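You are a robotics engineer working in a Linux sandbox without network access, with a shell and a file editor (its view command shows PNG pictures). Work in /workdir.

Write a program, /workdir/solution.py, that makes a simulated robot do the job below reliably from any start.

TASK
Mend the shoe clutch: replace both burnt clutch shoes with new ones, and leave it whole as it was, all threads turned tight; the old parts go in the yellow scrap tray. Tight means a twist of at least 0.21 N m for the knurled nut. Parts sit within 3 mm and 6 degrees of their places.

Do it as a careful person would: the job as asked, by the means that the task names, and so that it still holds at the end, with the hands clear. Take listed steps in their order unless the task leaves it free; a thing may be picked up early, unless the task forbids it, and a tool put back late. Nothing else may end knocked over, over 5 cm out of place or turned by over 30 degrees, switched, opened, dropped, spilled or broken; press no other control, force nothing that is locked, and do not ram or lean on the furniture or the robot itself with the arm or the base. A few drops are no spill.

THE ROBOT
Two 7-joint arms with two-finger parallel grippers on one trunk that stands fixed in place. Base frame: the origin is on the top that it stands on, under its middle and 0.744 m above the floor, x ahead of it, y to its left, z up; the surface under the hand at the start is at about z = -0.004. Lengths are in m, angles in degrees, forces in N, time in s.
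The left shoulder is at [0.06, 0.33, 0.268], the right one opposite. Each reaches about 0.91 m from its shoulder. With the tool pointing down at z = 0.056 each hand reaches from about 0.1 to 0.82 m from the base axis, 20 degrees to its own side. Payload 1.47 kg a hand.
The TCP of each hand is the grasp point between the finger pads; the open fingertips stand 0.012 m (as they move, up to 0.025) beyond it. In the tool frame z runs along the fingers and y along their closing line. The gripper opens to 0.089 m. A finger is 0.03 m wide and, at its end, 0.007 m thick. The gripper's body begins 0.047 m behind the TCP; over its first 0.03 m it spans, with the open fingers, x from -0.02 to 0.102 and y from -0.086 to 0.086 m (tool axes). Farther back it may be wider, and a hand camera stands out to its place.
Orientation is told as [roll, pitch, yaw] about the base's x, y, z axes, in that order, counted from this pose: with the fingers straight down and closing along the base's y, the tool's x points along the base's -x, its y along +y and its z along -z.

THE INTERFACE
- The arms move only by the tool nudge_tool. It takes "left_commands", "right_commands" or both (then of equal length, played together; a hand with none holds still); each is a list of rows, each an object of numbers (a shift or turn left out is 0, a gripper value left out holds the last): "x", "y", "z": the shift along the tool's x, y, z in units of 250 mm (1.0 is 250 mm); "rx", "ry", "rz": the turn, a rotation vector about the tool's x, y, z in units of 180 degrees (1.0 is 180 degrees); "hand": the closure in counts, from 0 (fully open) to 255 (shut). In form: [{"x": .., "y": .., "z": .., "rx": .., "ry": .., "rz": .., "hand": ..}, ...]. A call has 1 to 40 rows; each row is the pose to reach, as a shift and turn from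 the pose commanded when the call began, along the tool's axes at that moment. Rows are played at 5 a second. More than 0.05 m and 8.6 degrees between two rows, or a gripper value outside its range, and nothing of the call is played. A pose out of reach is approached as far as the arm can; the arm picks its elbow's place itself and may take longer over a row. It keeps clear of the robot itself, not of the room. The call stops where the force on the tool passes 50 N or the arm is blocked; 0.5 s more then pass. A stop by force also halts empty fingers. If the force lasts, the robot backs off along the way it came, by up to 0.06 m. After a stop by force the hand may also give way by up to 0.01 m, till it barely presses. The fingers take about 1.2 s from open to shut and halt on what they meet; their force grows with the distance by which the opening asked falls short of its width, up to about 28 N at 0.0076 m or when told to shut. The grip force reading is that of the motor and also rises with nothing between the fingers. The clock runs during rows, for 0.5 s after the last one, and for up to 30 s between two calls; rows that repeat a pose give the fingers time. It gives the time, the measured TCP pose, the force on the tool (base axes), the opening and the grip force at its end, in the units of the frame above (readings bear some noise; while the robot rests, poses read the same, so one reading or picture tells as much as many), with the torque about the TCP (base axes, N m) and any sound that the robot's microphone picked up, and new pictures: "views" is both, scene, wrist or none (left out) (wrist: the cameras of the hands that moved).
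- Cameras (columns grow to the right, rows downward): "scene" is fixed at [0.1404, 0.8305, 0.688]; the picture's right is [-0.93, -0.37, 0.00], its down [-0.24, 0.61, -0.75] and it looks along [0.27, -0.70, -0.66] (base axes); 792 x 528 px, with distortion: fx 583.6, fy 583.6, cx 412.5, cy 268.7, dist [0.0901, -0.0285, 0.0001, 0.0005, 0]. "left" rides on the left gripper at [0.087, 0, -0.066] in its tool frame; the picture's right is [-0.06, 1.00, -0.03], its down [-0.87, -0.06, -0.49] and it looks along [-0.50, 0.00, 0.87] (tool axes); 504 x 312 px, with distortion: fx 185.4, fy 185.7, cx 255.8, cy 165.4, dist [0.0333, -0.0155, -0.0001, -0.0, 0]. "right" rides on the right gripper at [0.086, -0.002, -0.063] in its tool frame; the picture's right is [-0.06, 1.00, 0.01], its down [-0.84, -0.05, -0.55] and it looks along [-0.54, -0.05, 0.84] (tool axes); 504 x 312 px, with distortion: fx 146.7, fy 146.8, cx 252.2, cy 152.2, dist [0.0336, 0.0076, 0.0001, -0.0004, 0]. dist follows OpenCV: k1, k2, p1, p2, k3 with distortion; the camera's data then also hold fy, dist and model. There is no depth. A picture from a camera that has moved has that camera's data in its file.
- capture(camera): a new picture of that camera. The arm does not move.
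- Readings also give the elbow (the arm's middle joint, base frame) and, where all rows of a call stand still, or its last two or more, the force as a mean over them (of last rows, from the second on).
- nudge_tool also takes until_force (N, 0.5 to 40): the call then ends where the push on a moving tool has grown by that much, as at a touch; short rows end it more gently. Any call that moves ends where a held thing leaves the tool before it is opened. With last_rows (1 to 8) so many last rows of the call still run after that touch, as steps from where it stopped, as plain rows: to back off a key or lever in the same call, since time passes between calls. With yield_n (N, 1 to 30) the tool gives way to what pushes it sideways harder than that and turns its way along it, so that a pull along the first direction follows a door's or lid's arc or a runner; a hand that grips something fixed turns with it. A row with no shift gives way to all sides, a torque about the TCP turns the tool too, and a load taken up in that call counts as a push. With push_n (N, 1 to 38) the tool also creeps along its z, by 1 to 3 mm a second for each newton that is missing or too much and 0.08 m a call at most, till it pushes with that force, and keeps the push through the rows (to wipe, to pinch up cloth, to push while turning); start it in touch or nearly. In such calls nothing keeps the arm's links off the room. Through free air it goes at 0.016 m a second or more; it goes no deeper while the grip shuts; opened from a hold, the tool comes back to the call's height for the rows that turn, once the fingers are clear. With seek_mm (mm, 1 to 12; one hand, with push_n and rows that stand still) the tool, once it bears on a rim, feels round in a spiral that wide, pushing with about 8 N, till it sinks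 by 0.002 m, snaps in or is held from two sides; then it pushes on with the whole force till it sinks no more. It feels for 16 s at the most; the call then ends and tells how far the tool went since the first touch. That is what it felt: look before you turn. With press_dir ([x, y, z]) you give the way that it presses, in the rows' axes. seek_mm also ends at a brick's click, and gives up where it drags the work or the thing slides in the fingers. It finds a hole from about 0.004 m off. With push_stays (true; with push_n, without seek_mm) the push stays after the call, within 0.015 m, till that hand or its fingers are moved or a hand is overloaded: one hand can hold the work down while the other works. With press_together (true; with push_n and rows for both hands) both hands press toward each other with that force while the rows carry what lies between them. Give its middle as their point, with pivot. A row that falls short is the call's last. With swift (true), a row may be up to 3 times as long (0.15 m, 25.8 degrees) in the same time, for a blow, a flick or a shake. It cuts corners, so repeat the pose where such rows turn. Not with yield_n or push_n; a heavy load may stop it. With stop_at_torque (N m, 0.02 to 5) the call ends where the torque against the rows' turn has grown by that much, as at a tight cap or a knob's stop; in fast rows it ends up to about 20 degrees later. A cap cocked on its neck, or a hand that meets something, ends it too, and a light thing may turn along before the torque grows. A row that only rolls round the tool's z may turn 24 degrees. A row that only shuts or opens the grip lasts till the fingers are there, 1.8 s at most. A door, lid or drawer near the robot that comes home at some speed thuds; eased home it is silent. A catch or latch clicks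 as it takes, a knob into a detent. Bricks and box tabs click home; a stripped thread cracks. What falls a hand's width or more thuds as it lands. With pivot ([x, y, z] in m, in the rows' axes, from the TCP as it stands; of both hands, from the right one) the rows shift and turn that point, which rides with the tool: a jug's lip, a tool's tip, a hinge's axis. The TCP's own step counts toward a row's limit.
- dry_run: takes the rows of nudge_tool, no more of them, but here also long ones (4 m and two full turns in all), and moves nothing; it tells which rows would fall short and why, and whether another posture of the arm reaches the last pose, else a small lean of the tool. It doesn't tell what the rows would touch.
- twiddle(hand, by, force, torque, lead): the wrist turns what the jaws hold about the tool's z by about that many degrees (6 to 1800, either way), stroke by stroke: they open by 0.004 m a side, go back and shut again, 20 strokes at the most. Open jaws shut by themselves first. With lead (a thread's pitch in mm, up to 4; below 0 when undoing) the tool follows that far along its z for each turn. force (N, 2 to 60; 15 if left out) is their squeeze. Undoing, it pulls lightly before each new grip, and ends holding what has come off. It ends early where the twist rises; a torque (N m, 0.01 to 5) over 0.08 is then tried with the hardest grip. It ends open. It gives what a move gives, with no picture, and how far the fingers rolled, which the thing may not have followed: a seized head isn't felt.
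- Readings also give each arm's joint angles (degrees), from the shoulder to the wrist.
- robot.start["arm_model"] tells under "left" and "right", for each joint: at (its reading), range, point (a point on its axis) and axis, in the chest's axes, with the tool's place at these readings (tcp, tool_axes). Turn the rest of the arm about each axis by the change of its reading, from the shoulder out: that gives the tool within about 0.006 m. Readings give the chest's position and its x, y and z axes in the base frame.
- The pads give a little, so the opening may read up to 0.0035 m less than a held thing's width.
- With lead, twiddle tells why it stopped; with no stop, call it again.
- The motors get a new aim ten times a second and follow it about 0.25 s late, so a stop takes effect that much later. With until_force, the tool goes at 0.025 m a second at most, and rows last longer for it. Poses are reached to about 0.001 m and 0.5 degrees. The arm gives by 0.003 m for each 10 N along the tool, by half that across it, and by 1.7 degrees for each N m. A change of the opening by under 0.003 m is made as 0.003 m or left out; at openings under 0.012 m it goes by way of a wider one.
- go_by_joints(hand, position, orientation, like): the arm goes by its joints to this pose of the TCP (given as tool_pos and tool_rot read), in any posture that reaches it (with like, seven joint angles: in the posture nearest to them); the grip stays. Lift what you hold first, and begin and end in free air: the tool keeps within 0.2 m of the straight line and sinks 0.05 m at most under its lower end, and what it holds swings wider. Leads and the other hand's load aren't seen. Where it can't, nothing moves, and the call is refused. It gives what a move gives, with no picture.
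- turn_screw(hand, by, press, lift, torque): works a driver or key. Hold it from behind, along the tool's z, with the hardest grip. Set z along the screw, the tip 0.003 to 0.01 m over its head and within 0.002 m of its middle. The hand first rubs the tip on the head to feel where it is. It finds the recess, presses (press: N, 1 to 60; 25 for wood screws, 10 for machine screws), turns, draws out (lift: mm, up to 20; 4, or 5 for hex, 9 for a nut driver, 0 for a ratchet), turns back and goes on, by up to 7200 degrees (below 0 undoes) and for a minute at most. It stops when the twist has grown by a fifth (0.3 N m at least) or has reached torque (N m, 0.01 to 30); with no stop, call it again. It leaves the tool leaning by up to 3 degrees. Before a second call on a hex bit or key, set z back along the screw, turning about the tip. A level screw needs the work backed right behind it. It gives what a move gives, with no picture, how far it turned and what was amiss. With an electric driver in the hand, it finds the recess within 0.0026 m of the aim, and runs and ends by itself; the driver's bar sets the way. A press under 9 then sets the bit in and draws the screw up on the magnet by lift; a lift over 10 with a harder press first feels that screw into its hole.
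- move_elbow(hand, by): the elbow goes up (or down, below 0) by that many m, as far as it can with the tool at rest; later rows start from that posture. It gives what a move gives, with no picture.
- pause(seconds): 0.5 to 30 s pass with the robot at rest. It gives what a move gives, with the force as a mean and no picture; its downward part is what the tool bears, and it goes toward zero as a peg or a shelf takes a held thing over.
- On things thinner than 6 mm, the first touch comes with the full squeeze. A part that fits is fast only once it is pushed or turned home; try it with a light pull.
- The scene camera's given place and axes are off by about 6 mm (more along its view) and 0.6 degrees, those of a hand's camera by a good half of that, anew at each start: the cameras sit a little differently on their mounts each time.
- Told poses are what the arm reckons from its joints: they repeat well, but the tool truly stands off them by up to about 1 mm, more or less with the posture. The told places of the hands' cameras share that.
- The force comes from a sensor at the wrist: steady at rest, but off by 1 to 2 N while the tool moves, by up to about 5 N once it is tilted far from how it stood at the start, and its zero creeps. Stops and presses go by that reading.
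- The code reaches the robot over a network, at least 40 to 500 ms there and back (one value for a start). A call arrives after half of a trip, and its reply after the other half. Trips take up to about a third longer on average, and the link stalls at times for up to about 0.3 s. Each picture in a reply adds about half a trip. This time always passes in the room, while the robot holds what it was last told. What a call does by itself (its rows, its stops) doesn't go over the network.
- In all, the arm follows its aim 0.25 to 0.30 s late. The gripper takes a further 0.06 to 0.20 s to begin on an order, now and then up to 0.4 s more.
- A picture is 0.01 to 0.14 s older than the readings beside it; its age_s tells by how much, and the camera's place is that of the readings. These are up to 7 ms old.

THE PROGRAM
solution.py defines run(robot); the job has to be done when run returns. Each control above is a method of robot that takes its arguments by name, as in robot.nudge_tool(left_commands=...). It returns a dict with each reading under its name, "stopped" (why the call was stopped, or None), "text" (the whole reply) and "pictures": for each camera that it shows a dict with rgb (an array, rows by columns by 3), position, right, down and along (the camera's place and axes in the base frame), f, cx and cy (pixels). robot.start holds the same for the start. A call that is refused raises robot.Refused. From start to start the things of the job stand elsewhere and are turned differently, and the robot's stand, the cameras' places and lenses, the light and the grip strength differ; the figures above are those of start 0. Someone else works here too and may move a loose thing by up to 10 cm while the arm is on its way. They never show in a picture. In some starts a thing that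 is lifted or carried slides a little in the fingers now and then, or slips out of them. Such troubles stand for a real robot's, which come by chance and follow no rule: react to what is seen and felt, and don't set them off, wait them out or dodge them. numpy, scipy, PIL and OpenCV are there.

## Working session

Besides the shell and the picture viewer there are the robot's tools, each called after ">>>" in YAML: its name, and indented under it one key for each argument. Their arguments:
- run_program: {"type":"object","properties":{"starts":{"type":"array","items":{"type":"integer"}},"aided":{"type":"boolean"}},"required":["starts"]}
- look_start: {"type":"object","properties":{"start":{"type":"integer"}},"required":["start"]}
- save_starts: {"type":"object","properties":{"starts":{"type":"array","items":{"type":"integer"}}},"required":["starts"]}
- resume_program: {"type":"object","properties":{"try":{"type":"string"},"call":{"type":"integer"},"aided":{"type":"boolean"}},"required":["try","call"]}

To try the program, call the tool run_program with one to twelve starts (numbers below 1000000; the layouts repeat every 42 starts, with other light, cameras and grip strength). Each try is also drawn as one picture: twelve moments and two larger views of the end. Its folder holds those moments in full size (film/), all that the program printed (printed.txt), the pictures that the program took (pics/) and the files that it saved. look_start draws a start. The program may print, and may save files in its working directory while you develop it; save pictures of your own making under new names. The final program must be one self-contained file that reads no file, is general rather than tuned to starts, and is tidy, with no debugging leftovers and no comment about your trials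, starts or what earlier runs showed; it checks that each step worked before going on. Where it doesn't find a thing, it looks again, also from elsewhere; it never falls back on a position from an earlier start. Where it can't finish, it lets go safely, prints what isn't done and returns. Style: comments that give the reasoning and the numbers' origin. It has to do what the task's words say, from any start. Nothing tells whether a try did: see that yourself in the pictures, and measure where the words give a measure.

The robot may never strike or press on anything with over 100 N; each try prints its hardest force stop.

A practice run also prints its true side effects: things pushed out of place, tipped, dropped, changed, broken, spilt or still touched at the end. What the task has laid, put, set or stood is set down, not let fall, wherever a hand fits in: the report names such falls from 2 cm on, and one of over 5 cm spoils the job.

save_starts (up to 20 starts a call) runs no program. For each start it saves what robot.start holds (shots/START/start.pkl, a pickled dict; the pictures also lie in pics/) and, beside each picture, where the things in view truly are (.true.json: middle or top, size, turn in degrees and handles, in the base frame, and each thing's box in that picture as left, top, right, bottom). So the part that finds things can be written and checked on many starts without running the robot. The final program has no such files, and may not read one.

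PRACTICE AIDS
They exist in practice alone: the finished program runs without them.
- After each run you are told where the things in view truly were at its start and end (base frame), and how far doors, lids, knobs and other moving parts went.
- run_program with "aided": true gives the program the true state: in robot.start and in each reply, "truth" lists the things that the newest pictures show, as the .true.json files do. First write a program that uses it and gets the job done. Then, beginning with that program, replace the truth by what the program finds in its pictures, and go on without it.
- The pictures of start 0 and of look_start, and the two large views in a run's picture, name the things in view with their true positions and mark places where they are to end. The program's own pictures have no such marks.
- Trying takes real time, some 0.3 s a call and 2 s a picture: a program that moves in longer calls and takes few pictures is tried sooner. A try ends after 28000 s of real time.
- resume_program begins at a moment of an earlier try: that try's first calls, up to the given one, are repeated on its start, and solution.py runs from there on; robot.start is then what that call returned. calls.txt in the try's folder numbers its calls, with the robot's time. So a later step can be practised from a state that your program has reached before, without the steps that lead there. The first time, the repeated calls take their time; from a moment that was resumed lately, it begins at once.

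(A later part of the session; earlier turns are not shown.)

```bash
cd /workdir && cat dev/src/40_bench.py
```

```text
# -------------------------------------------------------------------------------- bench

# The clutch is bolted square to the bench. The wall runs 535 mm behind it, on the leaflet's
# side, and the bench's nearest edge 338 mm before it.
WALL = Shape([Solid(-800, 2000, half=(3000, 500), at=frame(y=500 + 500))])
HIGH = 340  # at this height a hand clears the leaflet (265 mm), the tallest thing about
# Grades of evidence: chance gives up to the first, a thing in plain view more than the last.
DOUBTFUL, SURE, CLEAR = 0.3, 0.45, 0.65


class Bench:
    """What is known of the workplace: finds the things, and takes the arms between them."""

    def __init__(self, robot):
        self.robot = robot
        self.arms = left, right = Arm(robot, "left"), Arm(robot, "right")
        left.other, right.other = right, left
        self.level = -5.0  # the robot stands on plates on the bench; measured in the survey
        self.things, self.shots, self.spares = [], [], []
        self.base = self.drum = self.nut = self.tray = self.clutter = None
        self.sought = []          # the things that were looked for in the present move
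        self.evidence_then = None  # tells what the survey's pictures showed besides the parts

    def add(self, *description, seated=False):
        self.things.append(Thing(*description, seated=seated))
        return self.things[-1]

    def besides(self, *these):
        return [thing for thing in self.things if thing not in these]

    def stack(self):
        return [thing for thing in self.things if thing.seated]

    def loose(self, *but):
        held = [arm.held for arm in self.arms]
        return [thing for thing in self.besides(*but, *held, *self.stack()) if thing.shape in SMALL]

    # Moving

    def room(self, arm, gap=OPEN, load=None, without=(), other_at=None):
        """The free space for an arm, with the other one in a posture or making what room it can."""
        other = arm.other
        if other_at is None:
            limbs = other.core if other.asides else other.limbs(other.joints)
        else:
            limbs = other.limbs(other_at)
        return Room(arm, self.besides(arm.held, *without) + [other.column, limbs], self.level, gap, load)

    def list_asides(self, arm):
        """Find the postures, high up and round its outer side, in which an arm can wait."""
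        other = arm.other
        room = Room(arm, [*self.things, other.column, other.core], self.level, OPEN)
        for angle in np.sign(arm.shoulder[1]) * np.arange(-45, 136, 15):
            places = [arm.shoulder + polar(radius, angle) for radius in (320, 400, 480)]
            choices = [room.choose([(0, [frame(x, y, 400, angle + 180) @ DOWN])]) for x, y, _ in places]
            if any(choices):
                arm.asides.append([choice.postures[0] for choice in choices if choice])
            elif arm.asides:  # the arm could not swing past here
                break
        del arm.asides[:-10]  # the inner ones are only for an arm that has few others

    def travel(self, arm, postures, turns=2):
        """Take an arm to the first of the postures that it will need; tells whether it got there.

        The other arm makes room first. If it cannot get past, it is this one's turn to do so,
        unless it carries something.
        """
        other, turns = arm.other, min(turns, 1) if arm.held else turns
        needed = [arm.limbs(joints) for joints in postures]
        way = [arm.limbs(joints) for joints in np.linspace(arm.joints, postures[0], 7)[1:-1]]

        def cost(joints):
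            balls = other.limbs(joints).shape
            there, between = ([(limbs.distance(balls.centres) - balls.radii).min() for limbs in stretch]
                              for stretch in (needed, way))
            tight = np.clip([80 - min(there), 10 - min(there), 10 - min(between)], 0, [80, 40, 40])
            swing = np.abs(joints - other.joints)[:6].max()
            inward = max(joints[0] + 15, 0)  # waiting on its inner side, it may shut this arm in
            return 0.3 * swing + 2 * inward + tight @ [1, 8, 4] if min(there[:2]) > -10 else np.inf

        asides = [min(row, key=cost) for row in other.asides if turns]
        for aside in sorted([other.joints, *asides], key=cost):
            legs = np.isfinite(cost(aside)) and self._route(arm, postures[:1], aside)
            if legs and (aside is other.joints or self.travel(other, [aside], turns - 1)):
                return self._drive(arm, legs)
        return False

    def _route(self, arm, legs, other_at, direct=True):
        room = self.room(arm, arm.gap, arm.held and (arm.held.shape, arm.in_hand), other_at=other_at)
        routes = (room.route(arm.joints, legs, margin, direct) for margin in (MARGIN, MARGIN / 2))
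        return next(filter(None, routes), None)

    def _drive(self, arm, legs):
        refused = False
        for _ in range(6):
            route = self._route(arm, legs[-1:] if refused else legs, arm.other.joints, not refused)
            legs = route or legs
            while route:
                refused = not arm.swing(route[0])
                if refused:
                    break
                astray = np.abs(arm.joints - route.pop(0)).max() > 8
                if not route:
                    return True
                if astray:  # the rest of the way was checked from another posture
                    break
        return False

    # Looking

    def shot(self, reply, camera):
        parts = [MAST]
        for arm in self.arms:
            parts += [arm.column, arm.hand(), arm.limbs(arm.joints, arm.side != camera)]
        arm = next((arm for arm in self.arms if arm.side == camera), None)
        return Shot(reply["pictures"][camera], parts, arm)

    def look(self, arm):
        return self.shot(self.robot.capture(camera=arm.side), arm.side)

    def look_at(self, pose, height, arms=None, unlike=None):
        """A picture from over a place, if an arm gets there; from another side than a given one."""
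        options = []
        for yaw, (back, lean) in itertools.product(range(0, 360, 20), ((-50, 15), (20, 0), (110, 0))):
            same = 0 if unlike is None else 180 - abs(wrap(yaw - heading(unlike.hand.pose @ DOWN)))
            tool = frame(*pose[:2, 3], self.level + height, yaw) @ frame(-back, pitch=lean) @ DOWN
            options.append((0.5 * same + 0.4 * max(back, 0), [tool]))
        choices = [(self.room(arm, arm.gap).choose(options, arm.joints), arm)
                   for arm in arms or self.arms]
        for choice, arm in sorted(filter(all, choices), key=lambda c: (bool(c[1].held), c[0].cost)):
            if self.travel(arm, choice.postures):
                return self.look(arm)
        return None

    def look_round(self, pose, height, arms=None):
        """Two pictures of a place from opposite sides, as far as an arm gets there."""
        first = self.look_at(pose, height, arms)
        second = first and self.look_at(pose, height, [first.arm], first)
        return [shot for shot in (first, second) if shot]

    def look_about(self, radius, phase):
        """Pictures from a ring of places high over the bench."""
        ring = [frame(*polar(radius, angle + phase)) for angle in range(0, 360, 72)]
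        return list(filter(None, [self.look_at(step @ self.base.pose, HIGH) for step in ring]))

    def track(self, shots, thing, fitted=False):
        """Measure a thing anew where it was; tells whether it showed there.

        A part that was just fitted may be caught some way over its seat. A picture tells heights
        to 1 mm, so short of that the known height is the better one.
        """
        shape, others, pose = thing.shape, self.besides(thing), thing.pose
        spread = LYING if abs(wrap(tilt(pose), 180)) < 2 else ROCKING
        if fitted:
            pose, spread = sweep(shots, shape, pose, others, [0], range(0, 13, 2), [0]), LEVEL
        score, pose = rank(shots, shape, [pose], others, spread=spread)[0]
        if score < SURE:
            return False
        rise = (pose - thing.pose)[2, 3]
        if shape in (NEW_SHOE, PLATE):  # only the holes tell which face is up, or how it is turned
            rival = (pose @ UPSIDE_DOWN if shape is NEW_SHOE
                     else sweep(shots, shape, pose, others, [0], [0], range(0, 120, 2)))
            pose = rival if evidence(shots, shape, rival, others) > score + 0.05 else pose
        thing.seen_at(pose if fitted and rise > 2.5 else raised(pose, -rise))
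        return True

    def realign(self, shots):
        """Shift the clutch to where these pictures show it.

        An arm truly stands up to 1 mm off its readings, differently in each posture, and its
        camera shares that. So the clutch is measured from where the hand is about to work.
        """
        base, stack = self.base.pose, self.stack()

        def place(thing, six):
            return base @ change(six) @ inv(base) @ thing.pose

        views = [View(shot, thing.shape, functools.partial(place, thing), self.besides(thing))
                 for shot in shots for thing in stack]
        x, y, z, _, _, yaw = fit(views, BOLTED, (2.5, 1.5, 1.5))
        for thing in stack:
            thing.pose = place(thing, [x, y, z, 0, 0, yaw])

    def is_taken(self, shape, pose, but=None):
        """Whether a shape at a pose would sink into the bench, or its upper half into a thing."""
        points = apply(pose, shape.edges[:, :3])
        upper = points[points[:, 2] > points[:, 2].mean()]
        gaps = np.array([thing.distance(upper) for thing in self.besides(but)])
        sunk = np.percentile(gaps, [15, 50], axis=1).T < [-2, 2]  # a part deeply, or the most of it
        return points[:, 2].min() < self.level - 4 or sunk.any()

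    def take_stock(self, shot, but=None):
        """Check the loose things in view, and look for any that is gone; tells whether one was."""
        gone = []
        for thing in self.loose(but, *self.sought):
            if apart(thing.pose, shot.camera) < 200:
                self.track([shot], thing)
                others = self.besides(thing)
                pose = refine([shot], thing.shape, thing.pose, others)
                edges, share = shot.edges(thing.shape, pose, others)
                if share > 0.3 and shot.agreement(edges, [pose])[0] < SURE - 0.05:
                    gone.append(thing)
        for thing in gone:
            self.find_again(thing)
        return bool(gone)

    def find_again(self, thing):
        """Look for a thing that was moved or has fallen, ever more widely; tells whether found."""
        self.sought.append(thing)
        # A doubtful sighting is worth a few tries, since the jaws will tell.
        best = DOUBTFUL if self.sought.count(thing) < 4 else SURE, None, None
        for look, middle, reach, cell in (
                (lambda: self.look_round(thing.pose, 200), thing.pose, 150, 1.5),
                (lambda: self.look_round(thing.pose, 300), thing.pose, 300, 2),
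                (lambda: self.look_about(280, 36), self.base.pose, 650, 2.5)):
            shots = look()
            score, pose = self.likeliest(shots, thing, middle, reach, cell)
            if score > DOUBTFUL - 0.1 and (score < CLEAR or apart(pose, thing.pose) > 100):
                shots = self.look_round(pose, 170)
                score, pose = self.likeliest(shots, thing, pose, 30, 1.5)
            if score > best[0]:
                best = score, pose, shots[-1]
            if score > SURE:
                break
        _, pose, shot = best
        if shot:
            scrap_over = thing.shape is BURNT_SHOE and tilt(pose) > 120  # either face may be up
            thing.seen_at(pose @ UPSIDE_DOWN if scrap_over else pose)
            self.take_stock(shot)
        return bool(shot)

    def likeliest(self, shots, thing, around, reach, cell):
        """The pose within reach of a place at which a thing shows best, as (evidence, pose).

        Most often it lies on the bench. But a fallen part may also lean on another, or rest on
        the clutch at any height. It has to show in two pictures, by edges that are new there.
        """
        shape, others, (x, y) = thing.shape, self.besides(thing), around[:2, 3]

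        def novelty(pose):
            now = sorted(evidence([shot], shape, pose, others) for shot in shots)
            return np.mean(now[-2:]) - max(self.evidence_then(shape, pose), 0)

        def best(guesses, count, **how):
            poses = [refine(shots, shape, guess, others, **how) for guess in guesses]
            found = [(novelty(pose), pose) for pose in poses
                     if (shape in SHOES or tilt(pose) < 40) and not self.is_taken(shape, pose, thing)]
            return sorted(found, key=lambda pair: -pair[0])[:count]

        if not shots:
            return 0, None
        for other in self.loose(thing):  # a falling part may have nudged them
            self.track(shots, other)
        shots = [shot.blind_to(others) for shot in shots]
        lies = LIES if shape in SHOES else [FLAT]
        guesses = [guess for lie in lies for guess in search(
            shots, shape, frame(x, y, self.level) @ lie, others, reach, cell, 2 + reach // 50)]
        lying = best(guesses, 1)
        areas = [(frame(x, y, self.level + z), reach) for z in (8, 18)]
        if apart(around, self.base.pose) < reach + 60:
            areas += [(raised(self.base.pose, z), 60) for z in range(30, 101, 10)]
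        guesses += [guess for (middle, wide), lie in itertools.product(areas, lies[:2])
                    for guess in search(shots, shape, middle @ lie, others, wide, cell, 3)]
        guesses = [pose for _, pose in best(guesses, 8, spread=LEANING)]
        if shape in SHOES:
            guesses += [guess @ UPSIDE_DOWN for guess in guesses[:2]]
        leaning = best(guesses + [tumble(shots, shape, guess, others) for guess in guesses], 1,
                       spread=LEANING, widths=(2.5, 1.5))
        leaning = [(score - 0.06, pose) for score, pose in leaning]  # more unknowns always fit better
        return max([(0, None), *lying, *leaning], key=lambda pair: pair[0])

    # The first survey

    def survey(self):
        """Find everything, from so high up that nothing on the bench is in the way."""
        self.shots = [self.shot(self.robot.start, arm.side) for arm in self.arms]
        for arm in self.arms:
            arm.glide(raised(arm.tool, max(HIGH - arm.tool[2, 3], 15)))
            self.shots.append(self.look(arm))
            self.calibrate_on_fingers(arm)
        self.find_clutch()
        self.find_leaflet()
        for arm in self.arms:
            self.list_asides(arm)
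        fixed = self.things
        for radius, phase in ((200, 0), (280, 36), (120, 18)):
            self.shots += self.look_about(radius, phase)
            self.things = list(fixed)
            for arm in self.arms:
                self.calibrate_on_fingers(arm)
            self.measure_clutch()
            missing = self.find_tray_and_spares()
            if not missing:
                break
        else:
            raise Trouble(f"not to be seen: {', '.join(missing)}")
        self.evidence_then = functools.partial(
            evidence, [shot.blind_to(self.things) for shot in self.shots],
            others=[copy.copy(thing) for thing in self.things])
        self.clutter = self.add("clutter", self.find_clutter())

    @staticmethod
    def _seen_with_error(shot, pose, error):
        """Where a pose would seem to be in a picture if its camera had another error."""
        return shot.camera @ inv(shot.told @ change(error)) @ pose

    def _finger_views(self, arm, part):
        return [View(shot, shot.hand.shape, lambda values, shot=shot: self._seen_with_error(
            shot, shot.hand.pose, values[part]), []) for shot in self.shots if shot.arm is arm]

    def calibrate_on_fingers(self, arm):
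        """A hand's camera sits some 3.5 mm and 0.35 degrees off; the fingers in view tell how."""
        views, shifts = self._finger_views(arm, slice(6)), both_ways(12, 2)
        first = scan(views[-5:], shifts, shifts, shifts[::2], [0], [0], [0])
        arm.camera_error = change(fit(views, CAMERA_SPREAD, first=first))

    def find_clutch(self):
        """Find the drum. The fixed camera is aimed at the work, but is too rough for more."""
        scenes = [self.shot(self.robot.start, "scene"),
                  self.shot(self.robot.capture(camera="scene"), "scene")]
        middle = frame(z=self.level + DRUM_SEAT)
        for roll in (90, 90, 90, 0):
            shots = scenes + self.shots
            guesses = [guess for shot in shots for guess in search([shot], DRUM, middle, [], 1200, 4, 2)]
            found = [[rank([shot], DRUM, [guess], [], spread=LEVEL, widths=(7, 4, 2))[0]
                      for shot in shots] for guess in guesses]
            best = max(found, key=lambda fits: sum(max(score - 0.3, 0) for score, _ in fits))
            best.sort(key=lambda pair: -pair[0])
            if best[1][0] > SURE:  # in two pictures, so it is no picture of a drum
                x, y, _ = best[0][1][:3, 3]
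                pose = frame(x, y, self.level, heading(best[0][1]))
                self.base = self.add("base", BASE, pose, seated=True)
                self.drum = self.add("drum", DRUM, raised(pose, DRUM_SEAT), seated=True)
                self.nut = self.add("nut", NUT, raised(pose, NUT_SEAT), seated=True)
                return
            for arm in self.arms:  # turn the hands where they are, to look to other sides
                toward = -np.sign(self.robot.start[f"{arm.side}_joint angles"][6]) * arm.signs[6]
                arm.glide(arm.tool @ frame(yaw=toward * roll))
                self.shots.append(self.look(arm))
        raise Trouble("the clutch is not to be seen")

    def measure_clutch(self):
        """Fit the drum's place and both cameras' errors together, to all pictures so far."""
        drum = sweep(self.shots, DRUM, self.drum.pose, self.besides(self.drum),
                     both_ways(20, 4), both_ways(12, 4), both_ways(5, 5))
        views, first = [], [np.zeros(6)]
        for arm, part in zip(self.arms, (slice(6, 12), slice(12, 18))):
            first.append(difference(np.eye(4), arm.camera_error))
            views += self._finger_views(arm, part)
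            views += [View(shot, DRUM, lambda values, shot=shot, part=part: self._seen_with_error(
                shot, drum @ change(values[:6]), values[part]), self.besides(self.drum))
                for shot in self.shots if shot.arm is arm]
        values = fit(views, LEVEL + 2 * CAMERA_SPREAD, (5, 4, 2.5, 1.5), np.concatenate(first))
        drum = drum @ change(values[:6])
        self.arms[0].camera_error, self.arms[1].camera_error = change(values[6:12]), change(values[12:])
        self.level = drum[2, 3] - DRUM_SEAT
        self.drum.pose = levelled(drum)
        self.nut.pose = raised(self.drum.pose, NUT_SEAT - DRUM_SEAT)

        def base(yaw):
            return frame(*drum[:2, 3], self.level, yaw[0])

        score = sum(shot.agreement(BASE.edges[BASE.edges[:, 2] > 5], [base([yaw]) for yaw in range(90)])
                    for shot in self.shots)
        self.base.pose = base([score.argmax()])

    def find_tray_and_spares(self):
        """Find the tray and the two new shoes; tells what is missing."""
        middle, missing = self.base.pose, []
        guesses = search(self.shots, TRAY, middle, self.things, 500, 3, 4)
        trays = [pose for score, pose in rank(self.shots, TRAY, guesses, self.things)
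                 if score > SURE and self.is_yellow(pose)]
        if trays:
            self.tray = self.add("tray", TRAY, trays[0])
        else:
            missing.append("the yellow tray")
        self.spares = []
        guesses = search(self.shots, NEW_SHOE, middle, self.things, 500, 2.2, 12)
        for score, pose in rank(self.shots, NEW_SHOE, guesses, self.things, widths=(2.5, 1.5)):
            if score > SURE and len(self.spares) < 2 and not self.is_taken(NEW_SHOE, pose):
                self.spares.append(self.add("new shoe", NEW_SHOE, pose))
        return missing + ["a new shoe"] * (2 - len(self.spares))

    def find_leaflet(self):
        """Find the leaflet, which faces the clutch from some side, and with it the wall."""
        face = LEAFLET.edges[:len(LEAFLET.edges) // 2:2]
        guesses = np.array([self.base.pose @ frame(yaw=yaw) @ frame(x, y)
                            for yaw in range(0, 360, 4) for x in range(-240, 241, 20)
                            for y in range(160, 361, 16)])
        shot = None
        for _ in range(3):
            shot = self.look_at(self.base.pose, HIGH, unlike=shot)
            self.shots += [shot] if shot else []
            self.measure_clutch()
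            score = sum(shot.agreement(face, guesses, blur=2.5) for shot in self.shots)
            best = [sweep(self.shots, LEAFLET, guess, self.things, both_ways(20, 4), [0], both_ways(4, 1))
                    for guess in guesses[np.argsort(-score)[:4]]]
            score, pose = rank(self.shots, LEAFLET, best, self.things)[0]
            if score > SURE:
                behind = heading(pose) - wrap(heading(pose) - heading(self.base.pose), 90)
                self.add("leaflet", LEAFLET, pose)
                self.add("wall", WALL, frame(*self.base.pose[:3, 3], behind))
                return
        raise Trouble("the leaflet is not to be seen, so there is no telling where there is room")

    def is_yellow(self, pose):
        floor = apply(pose, np.vstack([rectangle(x, x, TRAY_FLOOR) for x in (10, 20, 30)]))
        colours = [shot.colour(floor, self.things) for shot in self.shots]
        return any(c is not None and min(c[:2]) - c[2] > 0.5 for c in colours)

    def find_clutter(self):
        """Balls over the painted parts of the neighbouring job, whatever their form.

        A point of space is taken as filled if it looks far more colourful than the bench in
        nearly every picture, and is neither over nor close by a thing of this job.
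        """
        steps = both_ways(600, 20)
        spots = np.array(list(itertools.product(steps, steps, [10]))) + self.base.pose[:3, 3]
        for thing in self.things:
            spots = spots[thing.distance(spots) > (130 if thing.shape in (TRAY, BASE) else 45)]
        points = np.vstack([spots + [0, 0, z] for z in range(0, 160, 20)])
        bare = apply(self.base.pose, arc(180, 0, step=10)[:, :3])
        votes, views = np.zeros(len(points)), np.zeros(len(points))
        for shot in self.shots:
            wood = shot.colour(bare, self.things)
            if wood is not None:
                tint = np.log(shot.image + 4) - wood
                gaudy = cv2.dilate(np.float32(np.ptp(tint, axis=2) > 0.5), np.ones((5, 5)))
                eye = shot.camera[:3, 3]
                behind = eye + (points - eye) * (eye[2] - self.level) / (eye[2] - points[:, 2:])
                seen = shot.sees(behind, self.things)  # no known thing lies on the same ray
                columns, rows = shot.project(points[seen]).round().astype(int).T
                votes[seen] += gaudy[rows, columns]
                views += seen
        points = points[(votes >= 3) & (votes >= 0.8 * views)]
        return Balls(np.c_[points, np.full(len(points), 17)])
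```

```bash
cd /workdir && cat dev/src/30_arm.py
```

```text
# --------------------------------------------------------------------------------- arms

# The arm's build, read off robot.start["arm_model"]: the joints turn about z, y, z, y, z, y, z
# in turn, and these vectors lead from the shoulder to the elbow, the wrist and the TCP.
UPPER_ARM, FOREARM, HAND = np.array([[52.5, 0, 293], [-77.5, 0, 342.5], [-76, 0, 246.8]])
# Within these angles the elbow stays up and the wrist unflipped, so that a straight move of
# the joints leads from any such posture to any other without folding the arm onto itself.
EASY_LOW, EASY_HIGH = np.array([[-175, -80, -80, 0, -100, -5, -175],
                                [175, 118, 80, 181, 100, 150, 175]])
COLUMN = 74         # how far the robot's own guard keeps the hand from a shoulder's upright axis
MARGIN = 12         # free room wanted round everything on the way between two places
GIVE = 0.15         # mm that the arm yields to a newton across the tool

# Balls (x, y, z, radius) over the right arm's housings; the left arm is its mirror image.
SHOULDER_BALLS = np.array([[0, 75, 0, 58], [0, 70, 95, 58], [0, 0, 100, 58], [0, 0, 200, 66]])
FOREARM_BALLS = np.array([[0, 0, 0, 56], [0, -70, 0, 56], [-77, -65, 0, 56], [-77, 0, 0, 56],
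                          [-77, 0, 70, 50], [-77, 0, 140, 50], [-77, -10, 205, 50],
                          [-77, -35, 275, 52]])
WRIST_BALLS = np.array([[0, 0, 0, 48], [0, -50, 0, 46], [-10, 0, -45, 50]])

# The camera mast between the arms: foot, neck, bracket and the pole that leans back.
MAST = Thing("mast", Shape([Solid(-15, 55, 52), Solid(55, 125, 38),
                            Solid(100, 135, 28, (55, 0), at=frame(x=-32)),
                            Solid(0, 800, 20, at=frame(x=-22, z=120, pitch=-12))]))


@functools.lru_cache(maxsize=None)
def hand_balls(gap):
    """Balls (x, y, z, radius) that cover the hand: the first ten the fingers, then the rest."""
    tip, half = fingertips(gap), gap / 2
    finger = [(x, half + 3.5, tip - 4.5, 4.5) for x in (-11, 0, 11)]
    finger += [(x, half + 7, tip - 20, 8) for x in (-8, 8)]
    knuckle = [(0, half + 9, tip - 40, 15), (0, half + 24, tip - 62, 18),
               (0, half / 2 + 28, -70, 20), (0, 14, -108, 42)]
    mirrored = [(x, side * y, z, r) for x, y, z, r in finger + knuckle for side in (1, -1)]
    camera = [(90, 0, -70, 26), (60, 0, -105, 22), (-42, 0, -95, 24)]
    return np.array(mirrored + camera + [(0, 0, z, 48) for z in (-150, -190, -230, -270)])


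class Arm:
    """One arm: its readings, its kinematics and its calls to the robot."""

    def __init__(self, robot, side):
        self.robot, self.side = robot, side
        model = robot.start["arm_model"][side]
        self.shoulder = (np.array(robot.start["chest position"]) + model["point"][0]) * 1000
        self.signs = np.where(np.arange(7) % 2, 1, np.sign(model["axis"][0][2]))
        self.low, self.high = np.clip(np.array(model["range"], float).T, EASY_LOW, EASY_HIGH)
        x, y, z = self.shoulder
        foot = [Solid(-15, z + 55, COLUMN), Solid(-15, 3, half=(88, 66), at=frame(x=-15))]
        self.column = Thing("column", Shape(foot), frame(x, y))
        self.core = Thing("arm", Shape([Solid(z, z + 330, 80)]), frame(x, y))  # never quite free
        self.other = None                # the other arm
        self.camera_error = np.eye(4)    # from the camera's told pose to its true one
        self.held = self.in_hand = None  # the thing in the jaws, and its pose in the tool frame
        self.asked = OPEN                # the opening that the jaws were last asked for
        self.asides = []                 # for some headings, postures in which it can wait
        self.read(robot.start)

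    def read(self, reply, aim=None):
        """Take in the readings after a call that was to end at the pose aim."""
        def value(name):
            return np.array(reply[f"{self.side}_{name}"], float)

        self.tool = frame(*value("tool_pos") * 1000, *value("tool_rot")[::-1]) @ DOWN
        self.joints, self.gap = value("joint angles"), round(float(value("finger_gap")) * 1000, 1)
        self.force = value("wrist_force")
        self.twist = -value("torque") @ self.tool[:3, 2]  # what the hand exerts round its axis
        self.stopped = reply.get("stopped")
        # Rows count from the commanded pose, which a stop or a row out of reach sets back.
        self.aim = self.tool if aim is None or self.stopped or not alike(aim, self.tool, 5, 3) else aim
        if self.held:
            self.held.pose = self.tool @ self.in_hand
            if self.gap < self.asked + 1.2 or "left the tool" in str(self.stopped):
                lost, self.held = self.held, None
                raise Slip(f"the {lost.name} slipped out of the fingers")
        elif self.other and self.other.held:  # a load may also slip while its arm waits
            self.other.read(reply, self.other.aim)

    def carry(self, thing, in_hand):
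        self.held, self.in_hand = thing, in_hand
        thing.pose, thing.seated = self.tool @ in_hand, False

    # Kinematics

    def postures(self, pose, last_joint):
        """Joint angles for a tool pose, one row for each angle of the last joint; NaN if none.

        With that joint fixed the wrist's place is known. Its distance from the shoulder gives
        the elbow's angle, its direction joints 5 and 6, and what is left the shoulder's three.
        """
        last = last_joint * self.signs[6]
        wrist = pose[:3, :3] @ turn(2, -last - 180)
        reach = (pose[:3, 3] - self.shoulder) @ wrist - HAND  # shoulder to wrist, wrist's axes
        upper, fore = norm(UPPER_ARM), norm(FOREARM)
        found = []
        with np.errstate(invalid="ignore"):
            bend = np.arccos(((reach ** 2).sum(1) - upper ** 2 - fore ** 2) / (2 * upper * fore))
            q4 = np.degrees(bend + np.arcsin(UPPER_ARM[0] / upper) - np.arcsin(FOREARM[0] / fore))
            same = turn(1, -q4) @ UPPER_ARM + FOREARM  # the same reach in the forearm's axes
            swing = np.arccos(same[:, 2] / np.hypot(reach[:, 0], reach[:, 2]))
            for flip in (1, -1):
                q6 = np.degrees(flip * swing - np.arctan2(reach[:, 0], reach[:, 2]))
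                x, y, _ = np.einsum("nij,nj->in", turn(1, q6), reach)
                q5 = np.degrees(np.arctan2(0, same[:, 0]) - np.arctan2(y, x))
                rest = wrist @ turn(1, -q6) @ turn(2, -q5) @ turn(1, -q4)
                over = np.where(rest[:, 2, 0] > 0, -1, 1)  # the way that keeps joint 3 within 90
                shoulder = np.degrees([np.arctan2(over * rest[:, 1, 2], over * rest[:, 0, 2]),
                                       over * np.arccos(rest[:, 2, 2]),
                                       np.arctan2(over * rest[:, 2, 1], -over * rest[:, 2, 0])])
                found.append(np.stack([*shoulder, q4, wrap(q5), wrap(q6), last], 1))
        return np.where(np.abs(found[0][:, 4:5]) < np.abs(found[1][:, 4:5]), *found) * self.signs

    def strain(self, joints):
        """How awkward postures are: elbow swung aside or joints near their ends (inf beyond)."""
        room = np.nan_to_num(np.minimum(joints - self.low, self.high - joints))
        tight = np.clip(np.array([20, 15, 20, 12, 22, 15, 20]) - room, 0, None).sum(-1)
        stretched = np.clip(50 - joints[..., 3], 0, None)  # the elbow is straight at 23 degrees
        cost = 0.5 * np.abs(joints[..., 2]) + 0.3 * np.abs(joints[..., 4]) + 4 * (tight + stretched)
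        return np.where((room.min(-1) > 4) & (stretched < 15), cost, np.inf)

    def skeleton(self, joints):
        """The tool's poses, and the balls over the arm from the shoulder to the wrist."""
        q = np.moveaxis(np.asarray(joints) * self.signs, -1, 0)
        shoulder_axes = turn(2, q[0]) @ turn(1, q[1])
        upper_axes = shoulder_axes @ turn(2, q[2])
        fore_axes = upper_axes @ turn(1, q[3])
        wrist_axes = fore_axes @ turn(2, q[4]) @ turn(1, q[5])
        elbow = self.shoulder + upper_axes @ UPPER_ARM
        wrist = elbow + fore_axes @ FOREARM
        tool = np.zeros(wrist.shape[:-1] + (4, 4))
        tool[..., :3, :3], tool[..., 3, 3] = wrist_axes @ turn(2, q[6] + 180), 1
        tool[..., :3, 3] = wrist + wrist_axes @ HAND
        parts = ((self.shoulder, shoulder_axes, SHOULDER_BALLS), (elbow, fore_axes, FOREARM_BALLS),
                 (wrist, wrist_axes, WRIST_BALLS))
        centres = [joint[..., None, :] + balls[:, :3] * [1, self.signs[0], 1] @ axes.swapaxes(-1, -2)
                   for joint, axes, balls in parts]
        return tool, np.concatenate(centres, -2), np.concatenate([part[2][:, 3] for part in parts])

    def hand(self):
        return Thing("hand", hand_shape(self.gap), self.tool)

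    def limbs(self, joints, with_hand=True):
        """The arm in a posture, for the other arm to avoid or for pictures to leave out."""
        tool, centres, radii = self.skeleton(joints)
        hand = hand_balls(round(self.gap))[:None if with_hand else 0]
        balls = np.c_[np.vstack([centres, apply(tool, hand[:, :3])]), np.r_[radii, hand[:, 3] + 25]]
        return Thing("arm", Balls(balls))

    # Calls

    def play(self, rows, gap=None, **options):
        """Play rows, each a shift and turn from the commanded pose, maybe with a new opening."""
        scaled = np.asarray(rows, float) / [250, 250, 250, 180, 180, 180]
        commands = [dict(zip(("x", "y", "z", "rx", "ry", "rz"), row)) for row in scaled.tolist()]
        if gap is not None:
            self.asked = min(gap, OPEN)
            commands[0]["hand"] = round(255 * (1 - self.asked / OPEN))
        reply = self.robot.nudge_tool(**{f"{self.side}_commands": commands}, **options)
        self.read(reply, None if "push_n" in options else self.aim @ change(rows[-1]))

    def jaws(self, gap):
        """Open or shut the jaws; the further rows give them time and the force as a mean."""
        self.play(np.zeros((3, 6)), gap)

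    def glide(self, target):
        """Go straight to a pose through free air, easing in and out so as to end at rest."""
        six = difference(self.aim, target)
        count = int(np.clip(np.ceil(max(norm(six[:3]) / 20, norm(six[3:]) / 5)), 1, 38))
        shares = (1 - np.cos(np.linspace(0, np.pi, count + 1)[1:])) / 2
        self.play([share * six for share in [*shares, 1]])

    def feel(self, target, force, slow=0.0):
        """Go straight toward a pose; tells whether a push of that force ended it early.

        A stop takes 0.25 s, so the last (slow) mm are crept at 7.5 mm/s: a touch there
        overshoots by 2 mm, or 6 N.
        """
        six = difference(self.aim, target)
        length = max(norm(six[:3]), norm(six[3:]), 0.1)
        left = np.r_[np.arange(0, slow, 1.5), np.arange(slow, length, max(5, length / 16))]
        self.play([six * (1 - way / length) for way in left[left < length][::-1]], until_force=force)
        return bool(self.stopped)

    def rise(self, height, force):
        """Feel the way straight up till the tool is at that height, unless it is there."""
        if height > self.aim[2, 3] + 1:
            self.feel(raised(self.aim, height - self.aim[2, 3]), force)

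    def swing(self, joints):
        """Go to a posture by the joints; tells whether the robot took the call."""
        tool = self.skeleton(joints)[0]
        angles = Rotation.from_matrix((tool @ DOWN)[:3, :3]).as_euler("xyz", degrees=True)
        try:
            reply = self.robot.go_by_joints(hand=self.side, position=(tool[:3, 3] / 1000).tolist(),
                                            orientation=angles.tolist(), like=joints.tolist())
        except self.robot.Refused:
            return False
        self.read(reply, tool)
        if self.stopped:
            raise Trouble(f"the {self.side} arm was stopped on its way: {self.stopped}")
        return True

    def seek(self):
        """Feel round for the hole or pin on whose rim the held thing bears."""
        self.play(np.zeros((3, 6)), push_n=8, seek_mm=3)

    def roll(self, angle, rise, step=22, **options):
        """Rise a little and roll the hand round its axis; the last rows bring it to rest."""
        angles = np.linspace(0, angle, int(np.ceil(abs(angle) / step)) + 1)
        self.play([[0, 0, -rise, 0, 0, part] for part in [*angles, *[angle] * 3]], **options)

    def give_way(self, free_force):
        """Step aside as far as the arm is bent by a level push; tells the step."""
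        step = np.r_[GIVE * (self.force - free_force)[:2], 0]
        if norm(step) > 0.4:
            self.glide(frame(*step) @ self.aim)
        return step


Choice = namedtuple("Choice", "cost index postures")


class Room:
    """The free space for one arm, with its jaws at some opening and maybe a load in them."""

    def __init__(self, arm, things, level, gap, load=None):
        self.arm, self.things, self.level, self.load = arm, things, level, load
        self.balls = hand_balls(round(gap))
        if load:  # its points get a radius under 0, since it must touch where it is set down
            shape, in_hand = load
            points = apply(in_hand, shape.points)
            self.balls = np.vstack([self.balls, np.c_[points, np.full(len(points), -2.5)]])

    def around_hand(self, tools):
        """Room round the hand at each pose: first to the robot's body, then to all else."""
        centres, radii = apply(tools, self.balls[:, :3]), self.balls[:, 3]
        distances = [np.minimum(self.arm.column.distance(centres), MAST.distance(centres)),
                     centres[..., 2] - self.level, *(thing.distance(centres) for thing in self.things)]
        return (np.stack(distances, 1) - radii).min(2)

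    def around_arm(self, joints):
        """The same for the links behind the hand, in each posture."""
        _, centres, radii = self.arm.skeleton(joints)
        own, far = MAST.distance(centres), centres[:, -5:]  # only the far links can fold back
        housing = (norm(far[:, :, None] - centres[:, None, :2], axis=3) - radii[:2]).min(2)
        own[:, -5:] = np.min([own[:, -5:], self.arm.column.distance(far) + 12, housing - 12], axis=0)
        distances = [own, centres[..., 2] - self.level - 120,  # well over all small things
                     *(thing.distance(centres) for thing in self.things if thing.shape not in SMALL)]
        return (np.stack(distances, 1) - radii).min(2)

    def choose(self, options, start=None):
        """The best of the options, with the postures at its poses, or None.

        An option is (cost, poses): the hand is to pass through these poses with its last joint
        at one angle. Tight room, awkward postures and the way from the start add to its cost.
        """
        def crowding(room):
            cost = 4 * np.clip(12 - room[:, 0], 0, None) + 3 * np.clip(20 - room[:, 1:], 0, None).sum(1)
            return np.where(room.min(1) > 1, cost, np.inf)

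        if not options:
            return None
        stack = np.array([pose for _, poses in options for pose in poses])
        bounds = np.cumsum([0] + [len(poses) for _, poses in options])[:-1]
        costs = np.maximum.reduceat(crowding(self.around_hand(stack)), bounds)
        costs += [cost for cost, _ in options]
        best, last_joint = Choice(np.inf, None, None), np.arange(-170, 171, 2.0)
        for index in np.argsort(costs, kind="stable"):
            if costs[index] >= best.cost:
                break
            joints = np.stack([self.arm.postures(pose, last_joint) for pose in options[index][1]], 1)
            total = costs[index] + self.arm.strain(joints).max(1)
            if start is not None:
                total += 0.1 * np.abs(np.nan_to_num(joints[:, 0]) - start).max(1)
            order = [i for i in np.argsort(total)[:24] if total[i] < best.cost]
            if order:
                tight = crowding(self.around_arm(joints[order].reshape(-1, 7)))
                total = total[order] + tight.reshape(len(order), -1).max(1)
                if total.min() < best.cost:
                    best = Choice(total.min(), index, joints[order[total.argmin()]])
        return best if np.isfinite(best.cost) else None

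    def around(self, joints):
        return np.hstack([self.around_hand(self.arm.skeleton(joints)[0]), self.around_arm(joints)])

    def _passable(self, a, b, allowed):
        joints = np.linspace(a, b, int(np.abs(b - a).max() / (1 if self.load else 2)) + 3)
        path = self.arm.skeleton(joints)[0][:, :3, 3]
        # go_by_joints refuses ways that stray by 200 mm or sink by 50 mm.
        strays = norm(path - np.linspace(path[0], path[-1], len(path)), axis=1).max() > 160
        sinks = min(path[0, 2], path[-1, 2]) - path[:, 2].min() > 35
        return not strays and not sinks and (self.around(joints) > allowed).all()

    def route(self, start, legs, margin, direct):
        """Postures that lead to the last of some legs by free straight moves of the joints, or None.

        The stations to choose from lie on those legs, over both ends and scattered between them.
        The shortest chain is checked link by link, and blocked links are struck out.
        """
        *known, goal = legs
        ends = self.around(np.array([start, goal]))
        if ends[1].min() < -3:
            return None
        allowed = np.minimum(ends.min(0) - 2, margin)
        if direct and self._passable(start, goal, allowed):
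            return [goal]
        over = [self.arm.postures(raised(self.arm.skeleton(end)[0], height), end[6:])[0]
                for height in (40, 90, 160, 240) for end in (start, goal)]
        stations = np.array([s for s in (start, goal, *over) if np.isfinite(s).all()])
        a, b = stations[CHANCE.integers(len(stations), size=(2, 400))]
        scatter = CHANCE.normal(size=(400, 7)) * CHANCE.uniform(0, 25, (400, 1))
        extra = np.vstack([*known, stations[2:], a + CHANCE.random((400, 1)) * (b - a) + scatter])
        upright = self.arm.skeleton(extra)[0][:, 2, 2] < -0.8  # a load hangs, at 37 degrees at most
        usable = upright & np.isfinite(self.arm.strain(extra)) & (self.around(extra) > allowed).all(1)
        stations = np.vstack([start, goal, extra[usable][:150]])
        links = np.abs(stations[:, None] - stations)
        links = links.max(2) + 0.3 * links.mean(2) + 45  # a call costs as long as 45 degrees of way
        links[:, 2:] += 0.3 * self.arm.strain(stations[2:])
        if self.load:  # it is carried low, so as not to fall far if it slips
            links += self.arm.skeleton(stations)[0][:, 2, 3] - self.level
        links[0, 1] = links[1, 0] = 0
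        free = set()
        for _ in range(400):
            before = dijkstra(links, indices=0, return_predecessors=True)[1]
            if before[1] < 0:
                break
            chain = [1]
            while chain[0]:
                chain.insert(0, before[chain[0]])
            for i, j in zip(chain, chain[1:]):
                if (i, j) not in free and not self._passable(stations[i], stations[j], allowed):
                    links[i, j] = links[j, i] = 0
                    break
                free.add((i, j))
            else:
                return list(stations[chain[1:]])
        return None
```

```bash
cd /workdir && cat dev/off.py dev/e13.py dev/rec.py dev/retry.py dev/build.sh dev/n.sh dev/odd.py
```

```text
"""offline helpers: load the source parts, logs and pictures"""
import glob, json, pickle, os, sys, cv2, numpy as np
np.set_printoptions(precision=2, suppress=True, linewidth=170)
for _p in sorted(glob.glob('/workdir/dev/src/*.py')): exec(compile(open(_p).read(), _p, 'exec'))
def T(t): return frame(t['centre'][0]*1000, t['centre'][1]*1000, t['foot_top_z'][0]*1000, t['yaw'])
class Fake:
    class Refused(Exception): pass
    def __init__(s, start): s.start = start
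def start_of(n): return pickle.load(open(f'/workdir/shots/{n}/start.pkl', 'rb'))
def truth_of(n):
    out = {}
    for f in glob.glob(f'/workdir/shots/{n}/pics/*.true.json'):
        j = json.load(open(f)); j = j if isinstance(j, list) else j.get('things', j)
        for t in j:
            if 'centre' in t: out[(t['name'], round(t['centre'][0], 2), round(t['centre'][1], 2))] = t
    return list(out.values())
def load_run(d):
    """log with the pictures put back"""
    L = pickle.load(open(f'{d}/log.pkl', 'rb'))
    files = {c: sorted(glob.glob(f'{d}/pics/*_{c}.png'), key=lambda f: int(os.path.basename(f).split('_')[0])) for c in ('left', 'right', 'scene')}
    for name, kw, r in L:
        if isinstance(r, dict):
            for c, p in r['pictures'].items():
                f = files[c].pop(0); p['rgb'] = cv2.imread(f)[..., ::-1].copy(); p['file'] = f
    return L
def draw(shot, items, scale=2, box=None, hide=True):
    im = cv2.resize(np.ascontiguousarray(np.asarray(shot.data['rgb'])[..., ::-1]), None, fx=scale, fy=scale, interpolation=cv2.INTER_CUBIC)
    for shape, pose, col, *o in items:
        e = shot.edges(shape, pose, o[0] if o else [])[0] if hide else shape.edges
        for u, v in shot.project(apply(pose, e[:, :3])):
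            if abs(u) < 3000 and abs(v) < 3000: cv2.circle(im, (int(((u+.5)*scale-.5)*16), int(((v+.5)*scale-.5)*16)), 12, col, -1, cv2.LINE_AA, 4)
    if box is not None:
        x0, y0, x1, y1 = [int(b*scale) for b in box]
        im = cv2.warpAffine(im, np.float32([[1, 0, -x0], [0, 1, -y0]]), (x1-x0, y1-y0))
    return im
def sheet(ims, cols, out='/workdir/dev/s1.png', labels=None):
    h = max(i.shape[0] for i in ims); w = max(i.shape[1] for i in ims); rows = -(-len(ims)//cols)
    S = np.zeros((rows*h, cols*w, 3), np.uint8)
    for k, i in enumerate(ims):
        S[k//cols*h:k//cols*h+i.shape[0], k % cols*w:k % cols*w+i.shape[1]] = i
        if labels: cv2.putText(S, str(labels[k]), (k % cols*w+3, k//cols*h+14), 0, 0.5, (0, 255, 255), 1)
    cv2.imwrite(out, S)
def ray(shot, u, v):
    d = shot.data; K = np.array([[d['f'], 0, d['cx']], [0, d.get('fy', d['f']), d['cy']], [0, 0, 1.]])
    x, y = cv2.undistortPoints(np.array([[[u, v]]], float), K, np.array(d.get('dist', np.zeros(5)), float))[0, 0]
    return shot.camera[:3, 3], unit(shot.camera[:3, :3] @ [x, y, 1])
def ground(shot, u, v, z):
    o, r = ray(shot, u, v); return o + r*(z-o[2])/r[2]
def run_shots(d):
    """arms, [(call index, camera name, Shot)], truths of a recorded run"""
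    L = load_run(d); F = Fake(L[0][2]); arms = {s: Arm(F, s) for s in ('left', 'right')}
    out, tr = [], {}
    for i, (n, kw, r) in enumerate(L):
        if not isinstance(r, dict): continue
        for a in arms.values():
            if a.side+'_tool_pos' in r: a.read(r)
        for c, p in r['pictures'].items():
            parts = [MAST] + [x for a in arms.values() for x in (a.column, a.limbs(a.joints, a.side != c), a.hand())]
            out.append((i, c, Shot(p, parts, arms.get(c))))
        for t in r.get('truth') or []:
            if 'centre' in t: tr[(t['name'], round(t['centre'][0], 2), round(t['centre'][1], 2))] = t
    return arms, out, list(tr.values())
class Replay:
    """gives the recorded replies in turn, whatever is asked"""
    class Refused(Exception): pass
    class End(Exception): pass
    def __init__(s, d): s.L = load_run(d if d.startswith('/') else '/workdir/runs/'+d); s.start = s.L[0][2]; s.i = 0
    def truths(s):
        tr = {}
        for _, _, r in s.L:
            for t in (isinstance(r, dict) and r.get('truth') or []):
                if 'centre' in t: tr[(t['name'], round(t['centre'][0], 2), round(t['centre'][1], 2))] = t
        return list(tr.values())
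    def __getattr__(s, name):
        def call(**kw):
            s.i += 1
            if s.i >= len(s.L) or s.L[s.i][0] != name: raise s.End(f'{s.i} {name}')
            if isinstance(s.L[s.i][2], str): raise s.Refused(s.L[s.i][2])
            return s.L[s.i][2]
        return call
"""replay runs and keep the pictures taken after each seating -> /tmp/seat_RUN.pkl"""
from off import *
import off
SH={v:k for k,v in list(vars(off).items()) if isinstance(v,Shape)}
def slim(x): return dict(x.data), x.arm.camera_error, [(p.name, p.pose, (p.shape.centres, p.shape.radii) if isinstance(p.shape, Balls) else None) for p in x.robot_parts], x.arm.gap
def keep(s,kind,shots,thing): OUT.append((kind,R.i,[slim(x) for x in shots],[(t.name,SH[t.shape],t.pose,t.seated,t is thing) for t in s.things if t.shape in SH],s.level,R.L[R.i][2].get('truth')))
tr=Bench.track
def track(s,shots,thing):
    if sys._getframe(1).f_code.co_name=='put' and s.at_clutch(thing.pose): keep(s,'put',shots,thing)
    return tr(s,shots,thing)
Bench.track=track
lr=Bench.look_round
def look_round(s,pose,*a):
    r=lr(s,pose,*a)
    if sys._getframe(1).f_code.co_name=='check_work' and pose is s.base.pose:
        for t in (s.drum,s.nut): t.pose=s.seat_of(t)
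        for t in (s.drum,s.nut): keep(s,'end',r,t)
    return r
Bench.look_round=look_round
for d in sys.argv[1:]:
    off.CHANCE=np.random.default_rng(0); OUT=[]; R=Replay(d)
    try: off.run(R)
    except R.End as e: print('end',e)
    print(d,R.i,len(R.L),len(OUT)); pickle.dump(OUT,open(f'/tmp/seat_{d}.pkl','wb'))


# ---- practice only: record every call for replay ----
import pickle as _pickle, time as _time, traceback as _tb
_NOTES = []
def note(*a):
    _NOTES.append('[%d] t=%s ' % (len(REC.log) - 1, REC.now) + ' '.join(np.array2string(x, precision=2, suppress_small=True, max_line_width=200) if isinstance(x, np.ndarray) else '%.2f' % x if isinstance(x, float) else str(x) for x in a))
class _Rec:
    def __init__(s, robot):
        s._r = robot; s.start = robot.start; s.Refused = robot.Refused; s.truth = {}; s.now = 0
        s.log = [('start', {}, s._slim(robot.start))]
    def _slim(s, r):
        r = dict(r); s.now = r.get('time_s', s.now)
        r['pictures'] = {k: {a: b for a, b in p.items() if a != 'rgb'} for k, p in (r.get('pictures') or {}).items()}
        if r.get('truth'): s.truth = r['truth']
        return r
    def __getattr__(s, name):
        f = getattr(s._r, name)
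        def call(**kw):
            try: r = f(**kw)
            except s.Refused as e:
                s.log.append((name, kw, str(e))); note('REFUSED', name, e); raise
            s.log.append((name, kw, s._slim(r)))
            odd = [l for l in r['text'].split('\n') if not l.startswith(('left_', 'right_', 'chest', 'time_s', 'taken', 'pictures')) and 'joints allow' not in l and 'by as much as was asked' not in l]
            if odd and name not in ('dry_run', 'capture'): note(name, ' | '.join(odd)[:260])
            return r
        return call
_run = run
def run(robot):
    global REC
    REC = _Rec(robot); t = _time.process_time()
    try: _run(REC)
    except Exception: note(_tb.format_exc()); print(_tb.format_exc()[-400:])
    finally:
        note('cpu %.0f s' % (_time.process_time() - t))
        _pickle.dump(REC.log, open('log.pkl', 'wb')); open('notes.txt', 'w').write('\n'.join(_NOTES) + '\n')
def _spy(cls, name, tell):
    f = getattr(cls, name)
    def g(self, *a, **k):
        pre = tell(self, None, None, *a, **k); r = f(self, *a, **k); tell(self, pre, [r], *a, **k); return r
    setattr(cls, name, g)
def _t_realign(s, pre, r, shots):
    if r is None: return s.base.pose
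    note('realign', shots[0].arm.side, (s.base.pose - pre)[:3, 3], heading(s.base.pose) - heading(pre), '->', s.base.pose[:3, 3])
def _t_inhand(s, pre, r, shot):
    a = shot.arm
    if r is None: return a.in_hand
    note('in hand', a.held.name, difference(np.eye(4), a.in_hand @ inv(pre)), 'ev', float(evidence([shot], a.held.shape, a.held.pose, s.besides(a.held))), 'gap', a.gap, *_truth_of(a.held))
def _t_track(s, pre, r, shots, thing, *a, **k):
    if r is None: return thing.pose
    note('track', thing.name, r[0], difference(pre, thing.pose)[[0, 1, 2, 5]], 'ev', float(evidence(shots, thing.shape, thing.pose, s.besides(thing))), *_truth_of(thing))
def _t_play(s, pre, r, rows, gap=None, **k):
    if r is not None: note('  play', s.side, len(rows), np.asarray(rows[-1], float), gap, k, '-> z', s.tool[2, 3], 'gap', s.gap, 'F', s.force, 'T', float(s.twist), 'j7', s.joints[6], 'STOP' if s.stopped else '')
def _t_lower(s, pre, r, arm, target, *a, **k):
    if r is not None: note('lower', arm.held.name, r[0], difference(target, arm.held.pose), *_truth_of(arm.held))
def _t_reach(s, pre, r, hold, thing):
    note('REACH' if r is None else 'reached %s' % r[0], thing.name, hold.arm.side, 'cost', float(hold.cost), thing.pose[:3, 3])
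def _t_bring(s, pre, r, hold, targets):
    if r is not None: note('BROUGHT', r[0].pose[:3, 3], heading(r[0].pose), 'tilt', tilt(r[0].pose)) if r[0] is not None else note('NOT brought')
for _c, _n, _t in ((Bench, 'realign', _t_realign), (Handler, 'measure_in_hand', _t_inhand), (Bench, 'track', _t_track), (Arm, 'play', _t_play), (Handler, 'lower', _t_lower), (Handler, 'reach', _t_reach), (Handler, 'bring', _t_bring)): _spy(_c, _n, _t)
def _truth_of(thing, truth=None):
    best = None; e = thing.shape.edges[:, :3]; mid = apply(thing.pose, np.array([[0, 0, e[:, 2].max() / 2]]))[0]; foot = apply(thing.pose, e)[:, 2].min() if tilt(thing.pose) > 3 else thing.pose[2, 3]
    for t in truth or REC.truth or []:
        if 'centre' in t and thing.name.split()[-1] in t['name'] and ('burnt' in t['name']) == ('burnt' in thing.name):
            c = np.array(t['centre']) * 1000; d = norm(c - mid)
            if best is None or d < best[0]: best = d, np.r_[c[:2] - mid[:2], t['foot_top_z'][0] * 1000 - foot], wrap(t['yaw'] - heading(thing.pose), min(thing.shape.period, 30)), t['tilt']
    return best and ('| true-est', best[1], 'yaw %.1f tilt %.0f' % best[2:]) or ()
# ---- practice only: the first tightening is taken as failed ----
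_astray = Repair.is_astray
def _once(s, shot, thing):
    r = _astray(s, shot, thing); note('ASTRAY', thing.name, r, difference(s.seat_of(thing), thing.pose))
    if not hasattr(s, 'forced') and int(1e4 * abs(s.robot.start['left_tool_pos'][0])) % 4 == 0:
        s.forced = True; print('(forced retry)'); return True
    return r
Repair.is_astray = _once
#!/bin/bash
# usage: dev/build.sh [extra files...]   (no extras: the final program)
cd /workdir
python3 - "$@" <<'P'
import sys, glob
parts = sorted(glob.glob('dev/src/*.py')) + sys.argv[1:]
text = '\n\n\n'.join(open(p).read().strip('\n') for p in parts) + '\n'
open('solution.py', 'w').write(text)
compile(text, 'solution.py', 'exec')
print(len(text.split('\n')), 'lines')
P
#!/bin/bash
# usage: dev/n.sh RUN FROM TO  : notes of these calls
awk -F'[][]' -v a=$2 -v b=$3 '$2>=a && $2<=b' /workdir/runs/$1/notes.txt | sed 's/  */ /g; s/\[ /[/g; s/ \]/]/g' | cut -c1-${4:-200}
"""what was out of the ordinary in runs"""
import sys, re, glob, numpy as np
def vec(s): return np.array([float(x) for x in s.split()])
for d in sorted(set(x for a in sys.argv[1:] for x in glob.glob('/workdir/runs/'+a))):
    print('==', d.split('/')[-1])
    for l in open(d+'/notes.txt'):
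        l = re.sub(r' +', ' ', l.strip()).replace('[ ', '[').replace(' ]', ']'); v = [vec(x) for x in re.findall(r'\[([-\d. e]+)\]', l)][1:]
        odd = False
        if ' in hand ' in l: odd = np.abs(v[0][:3]).max() > 1.6 or np.abs(v[0][3:]).max() > 2.6 or float(re.search(r'ev ([-\d.]+)', l)[1]) < .55 or (len(v) > 1 and np.abs(v[1][:2]).max() > 2.6)
        elif ' track ' in l: odd = 'True' in l and (np.abs(v[0][:2]).max() > 4 or abs(v[0][3]) > 4 or (len(v) > 1 and np.abs(v[1][:2]).max() > 4))
        elif ' realign ' in l: odd = np.abs(v[0]).max() > 1.5
        elif ' lower ' in l: odd = 'False' in l or abs(v[0][2]) > 1.7
        elif ' play ' in l: odd = 'seek' in l or np.abs(v[1]).max() > 11
        elif 'reached' in l: odd = 'False' in l
        elif 'REACH' in l or 'BROUGHT' in l or 'torque grew' in l: pass
        else: odd = True
        if odd: print('  ', l[:190])
```

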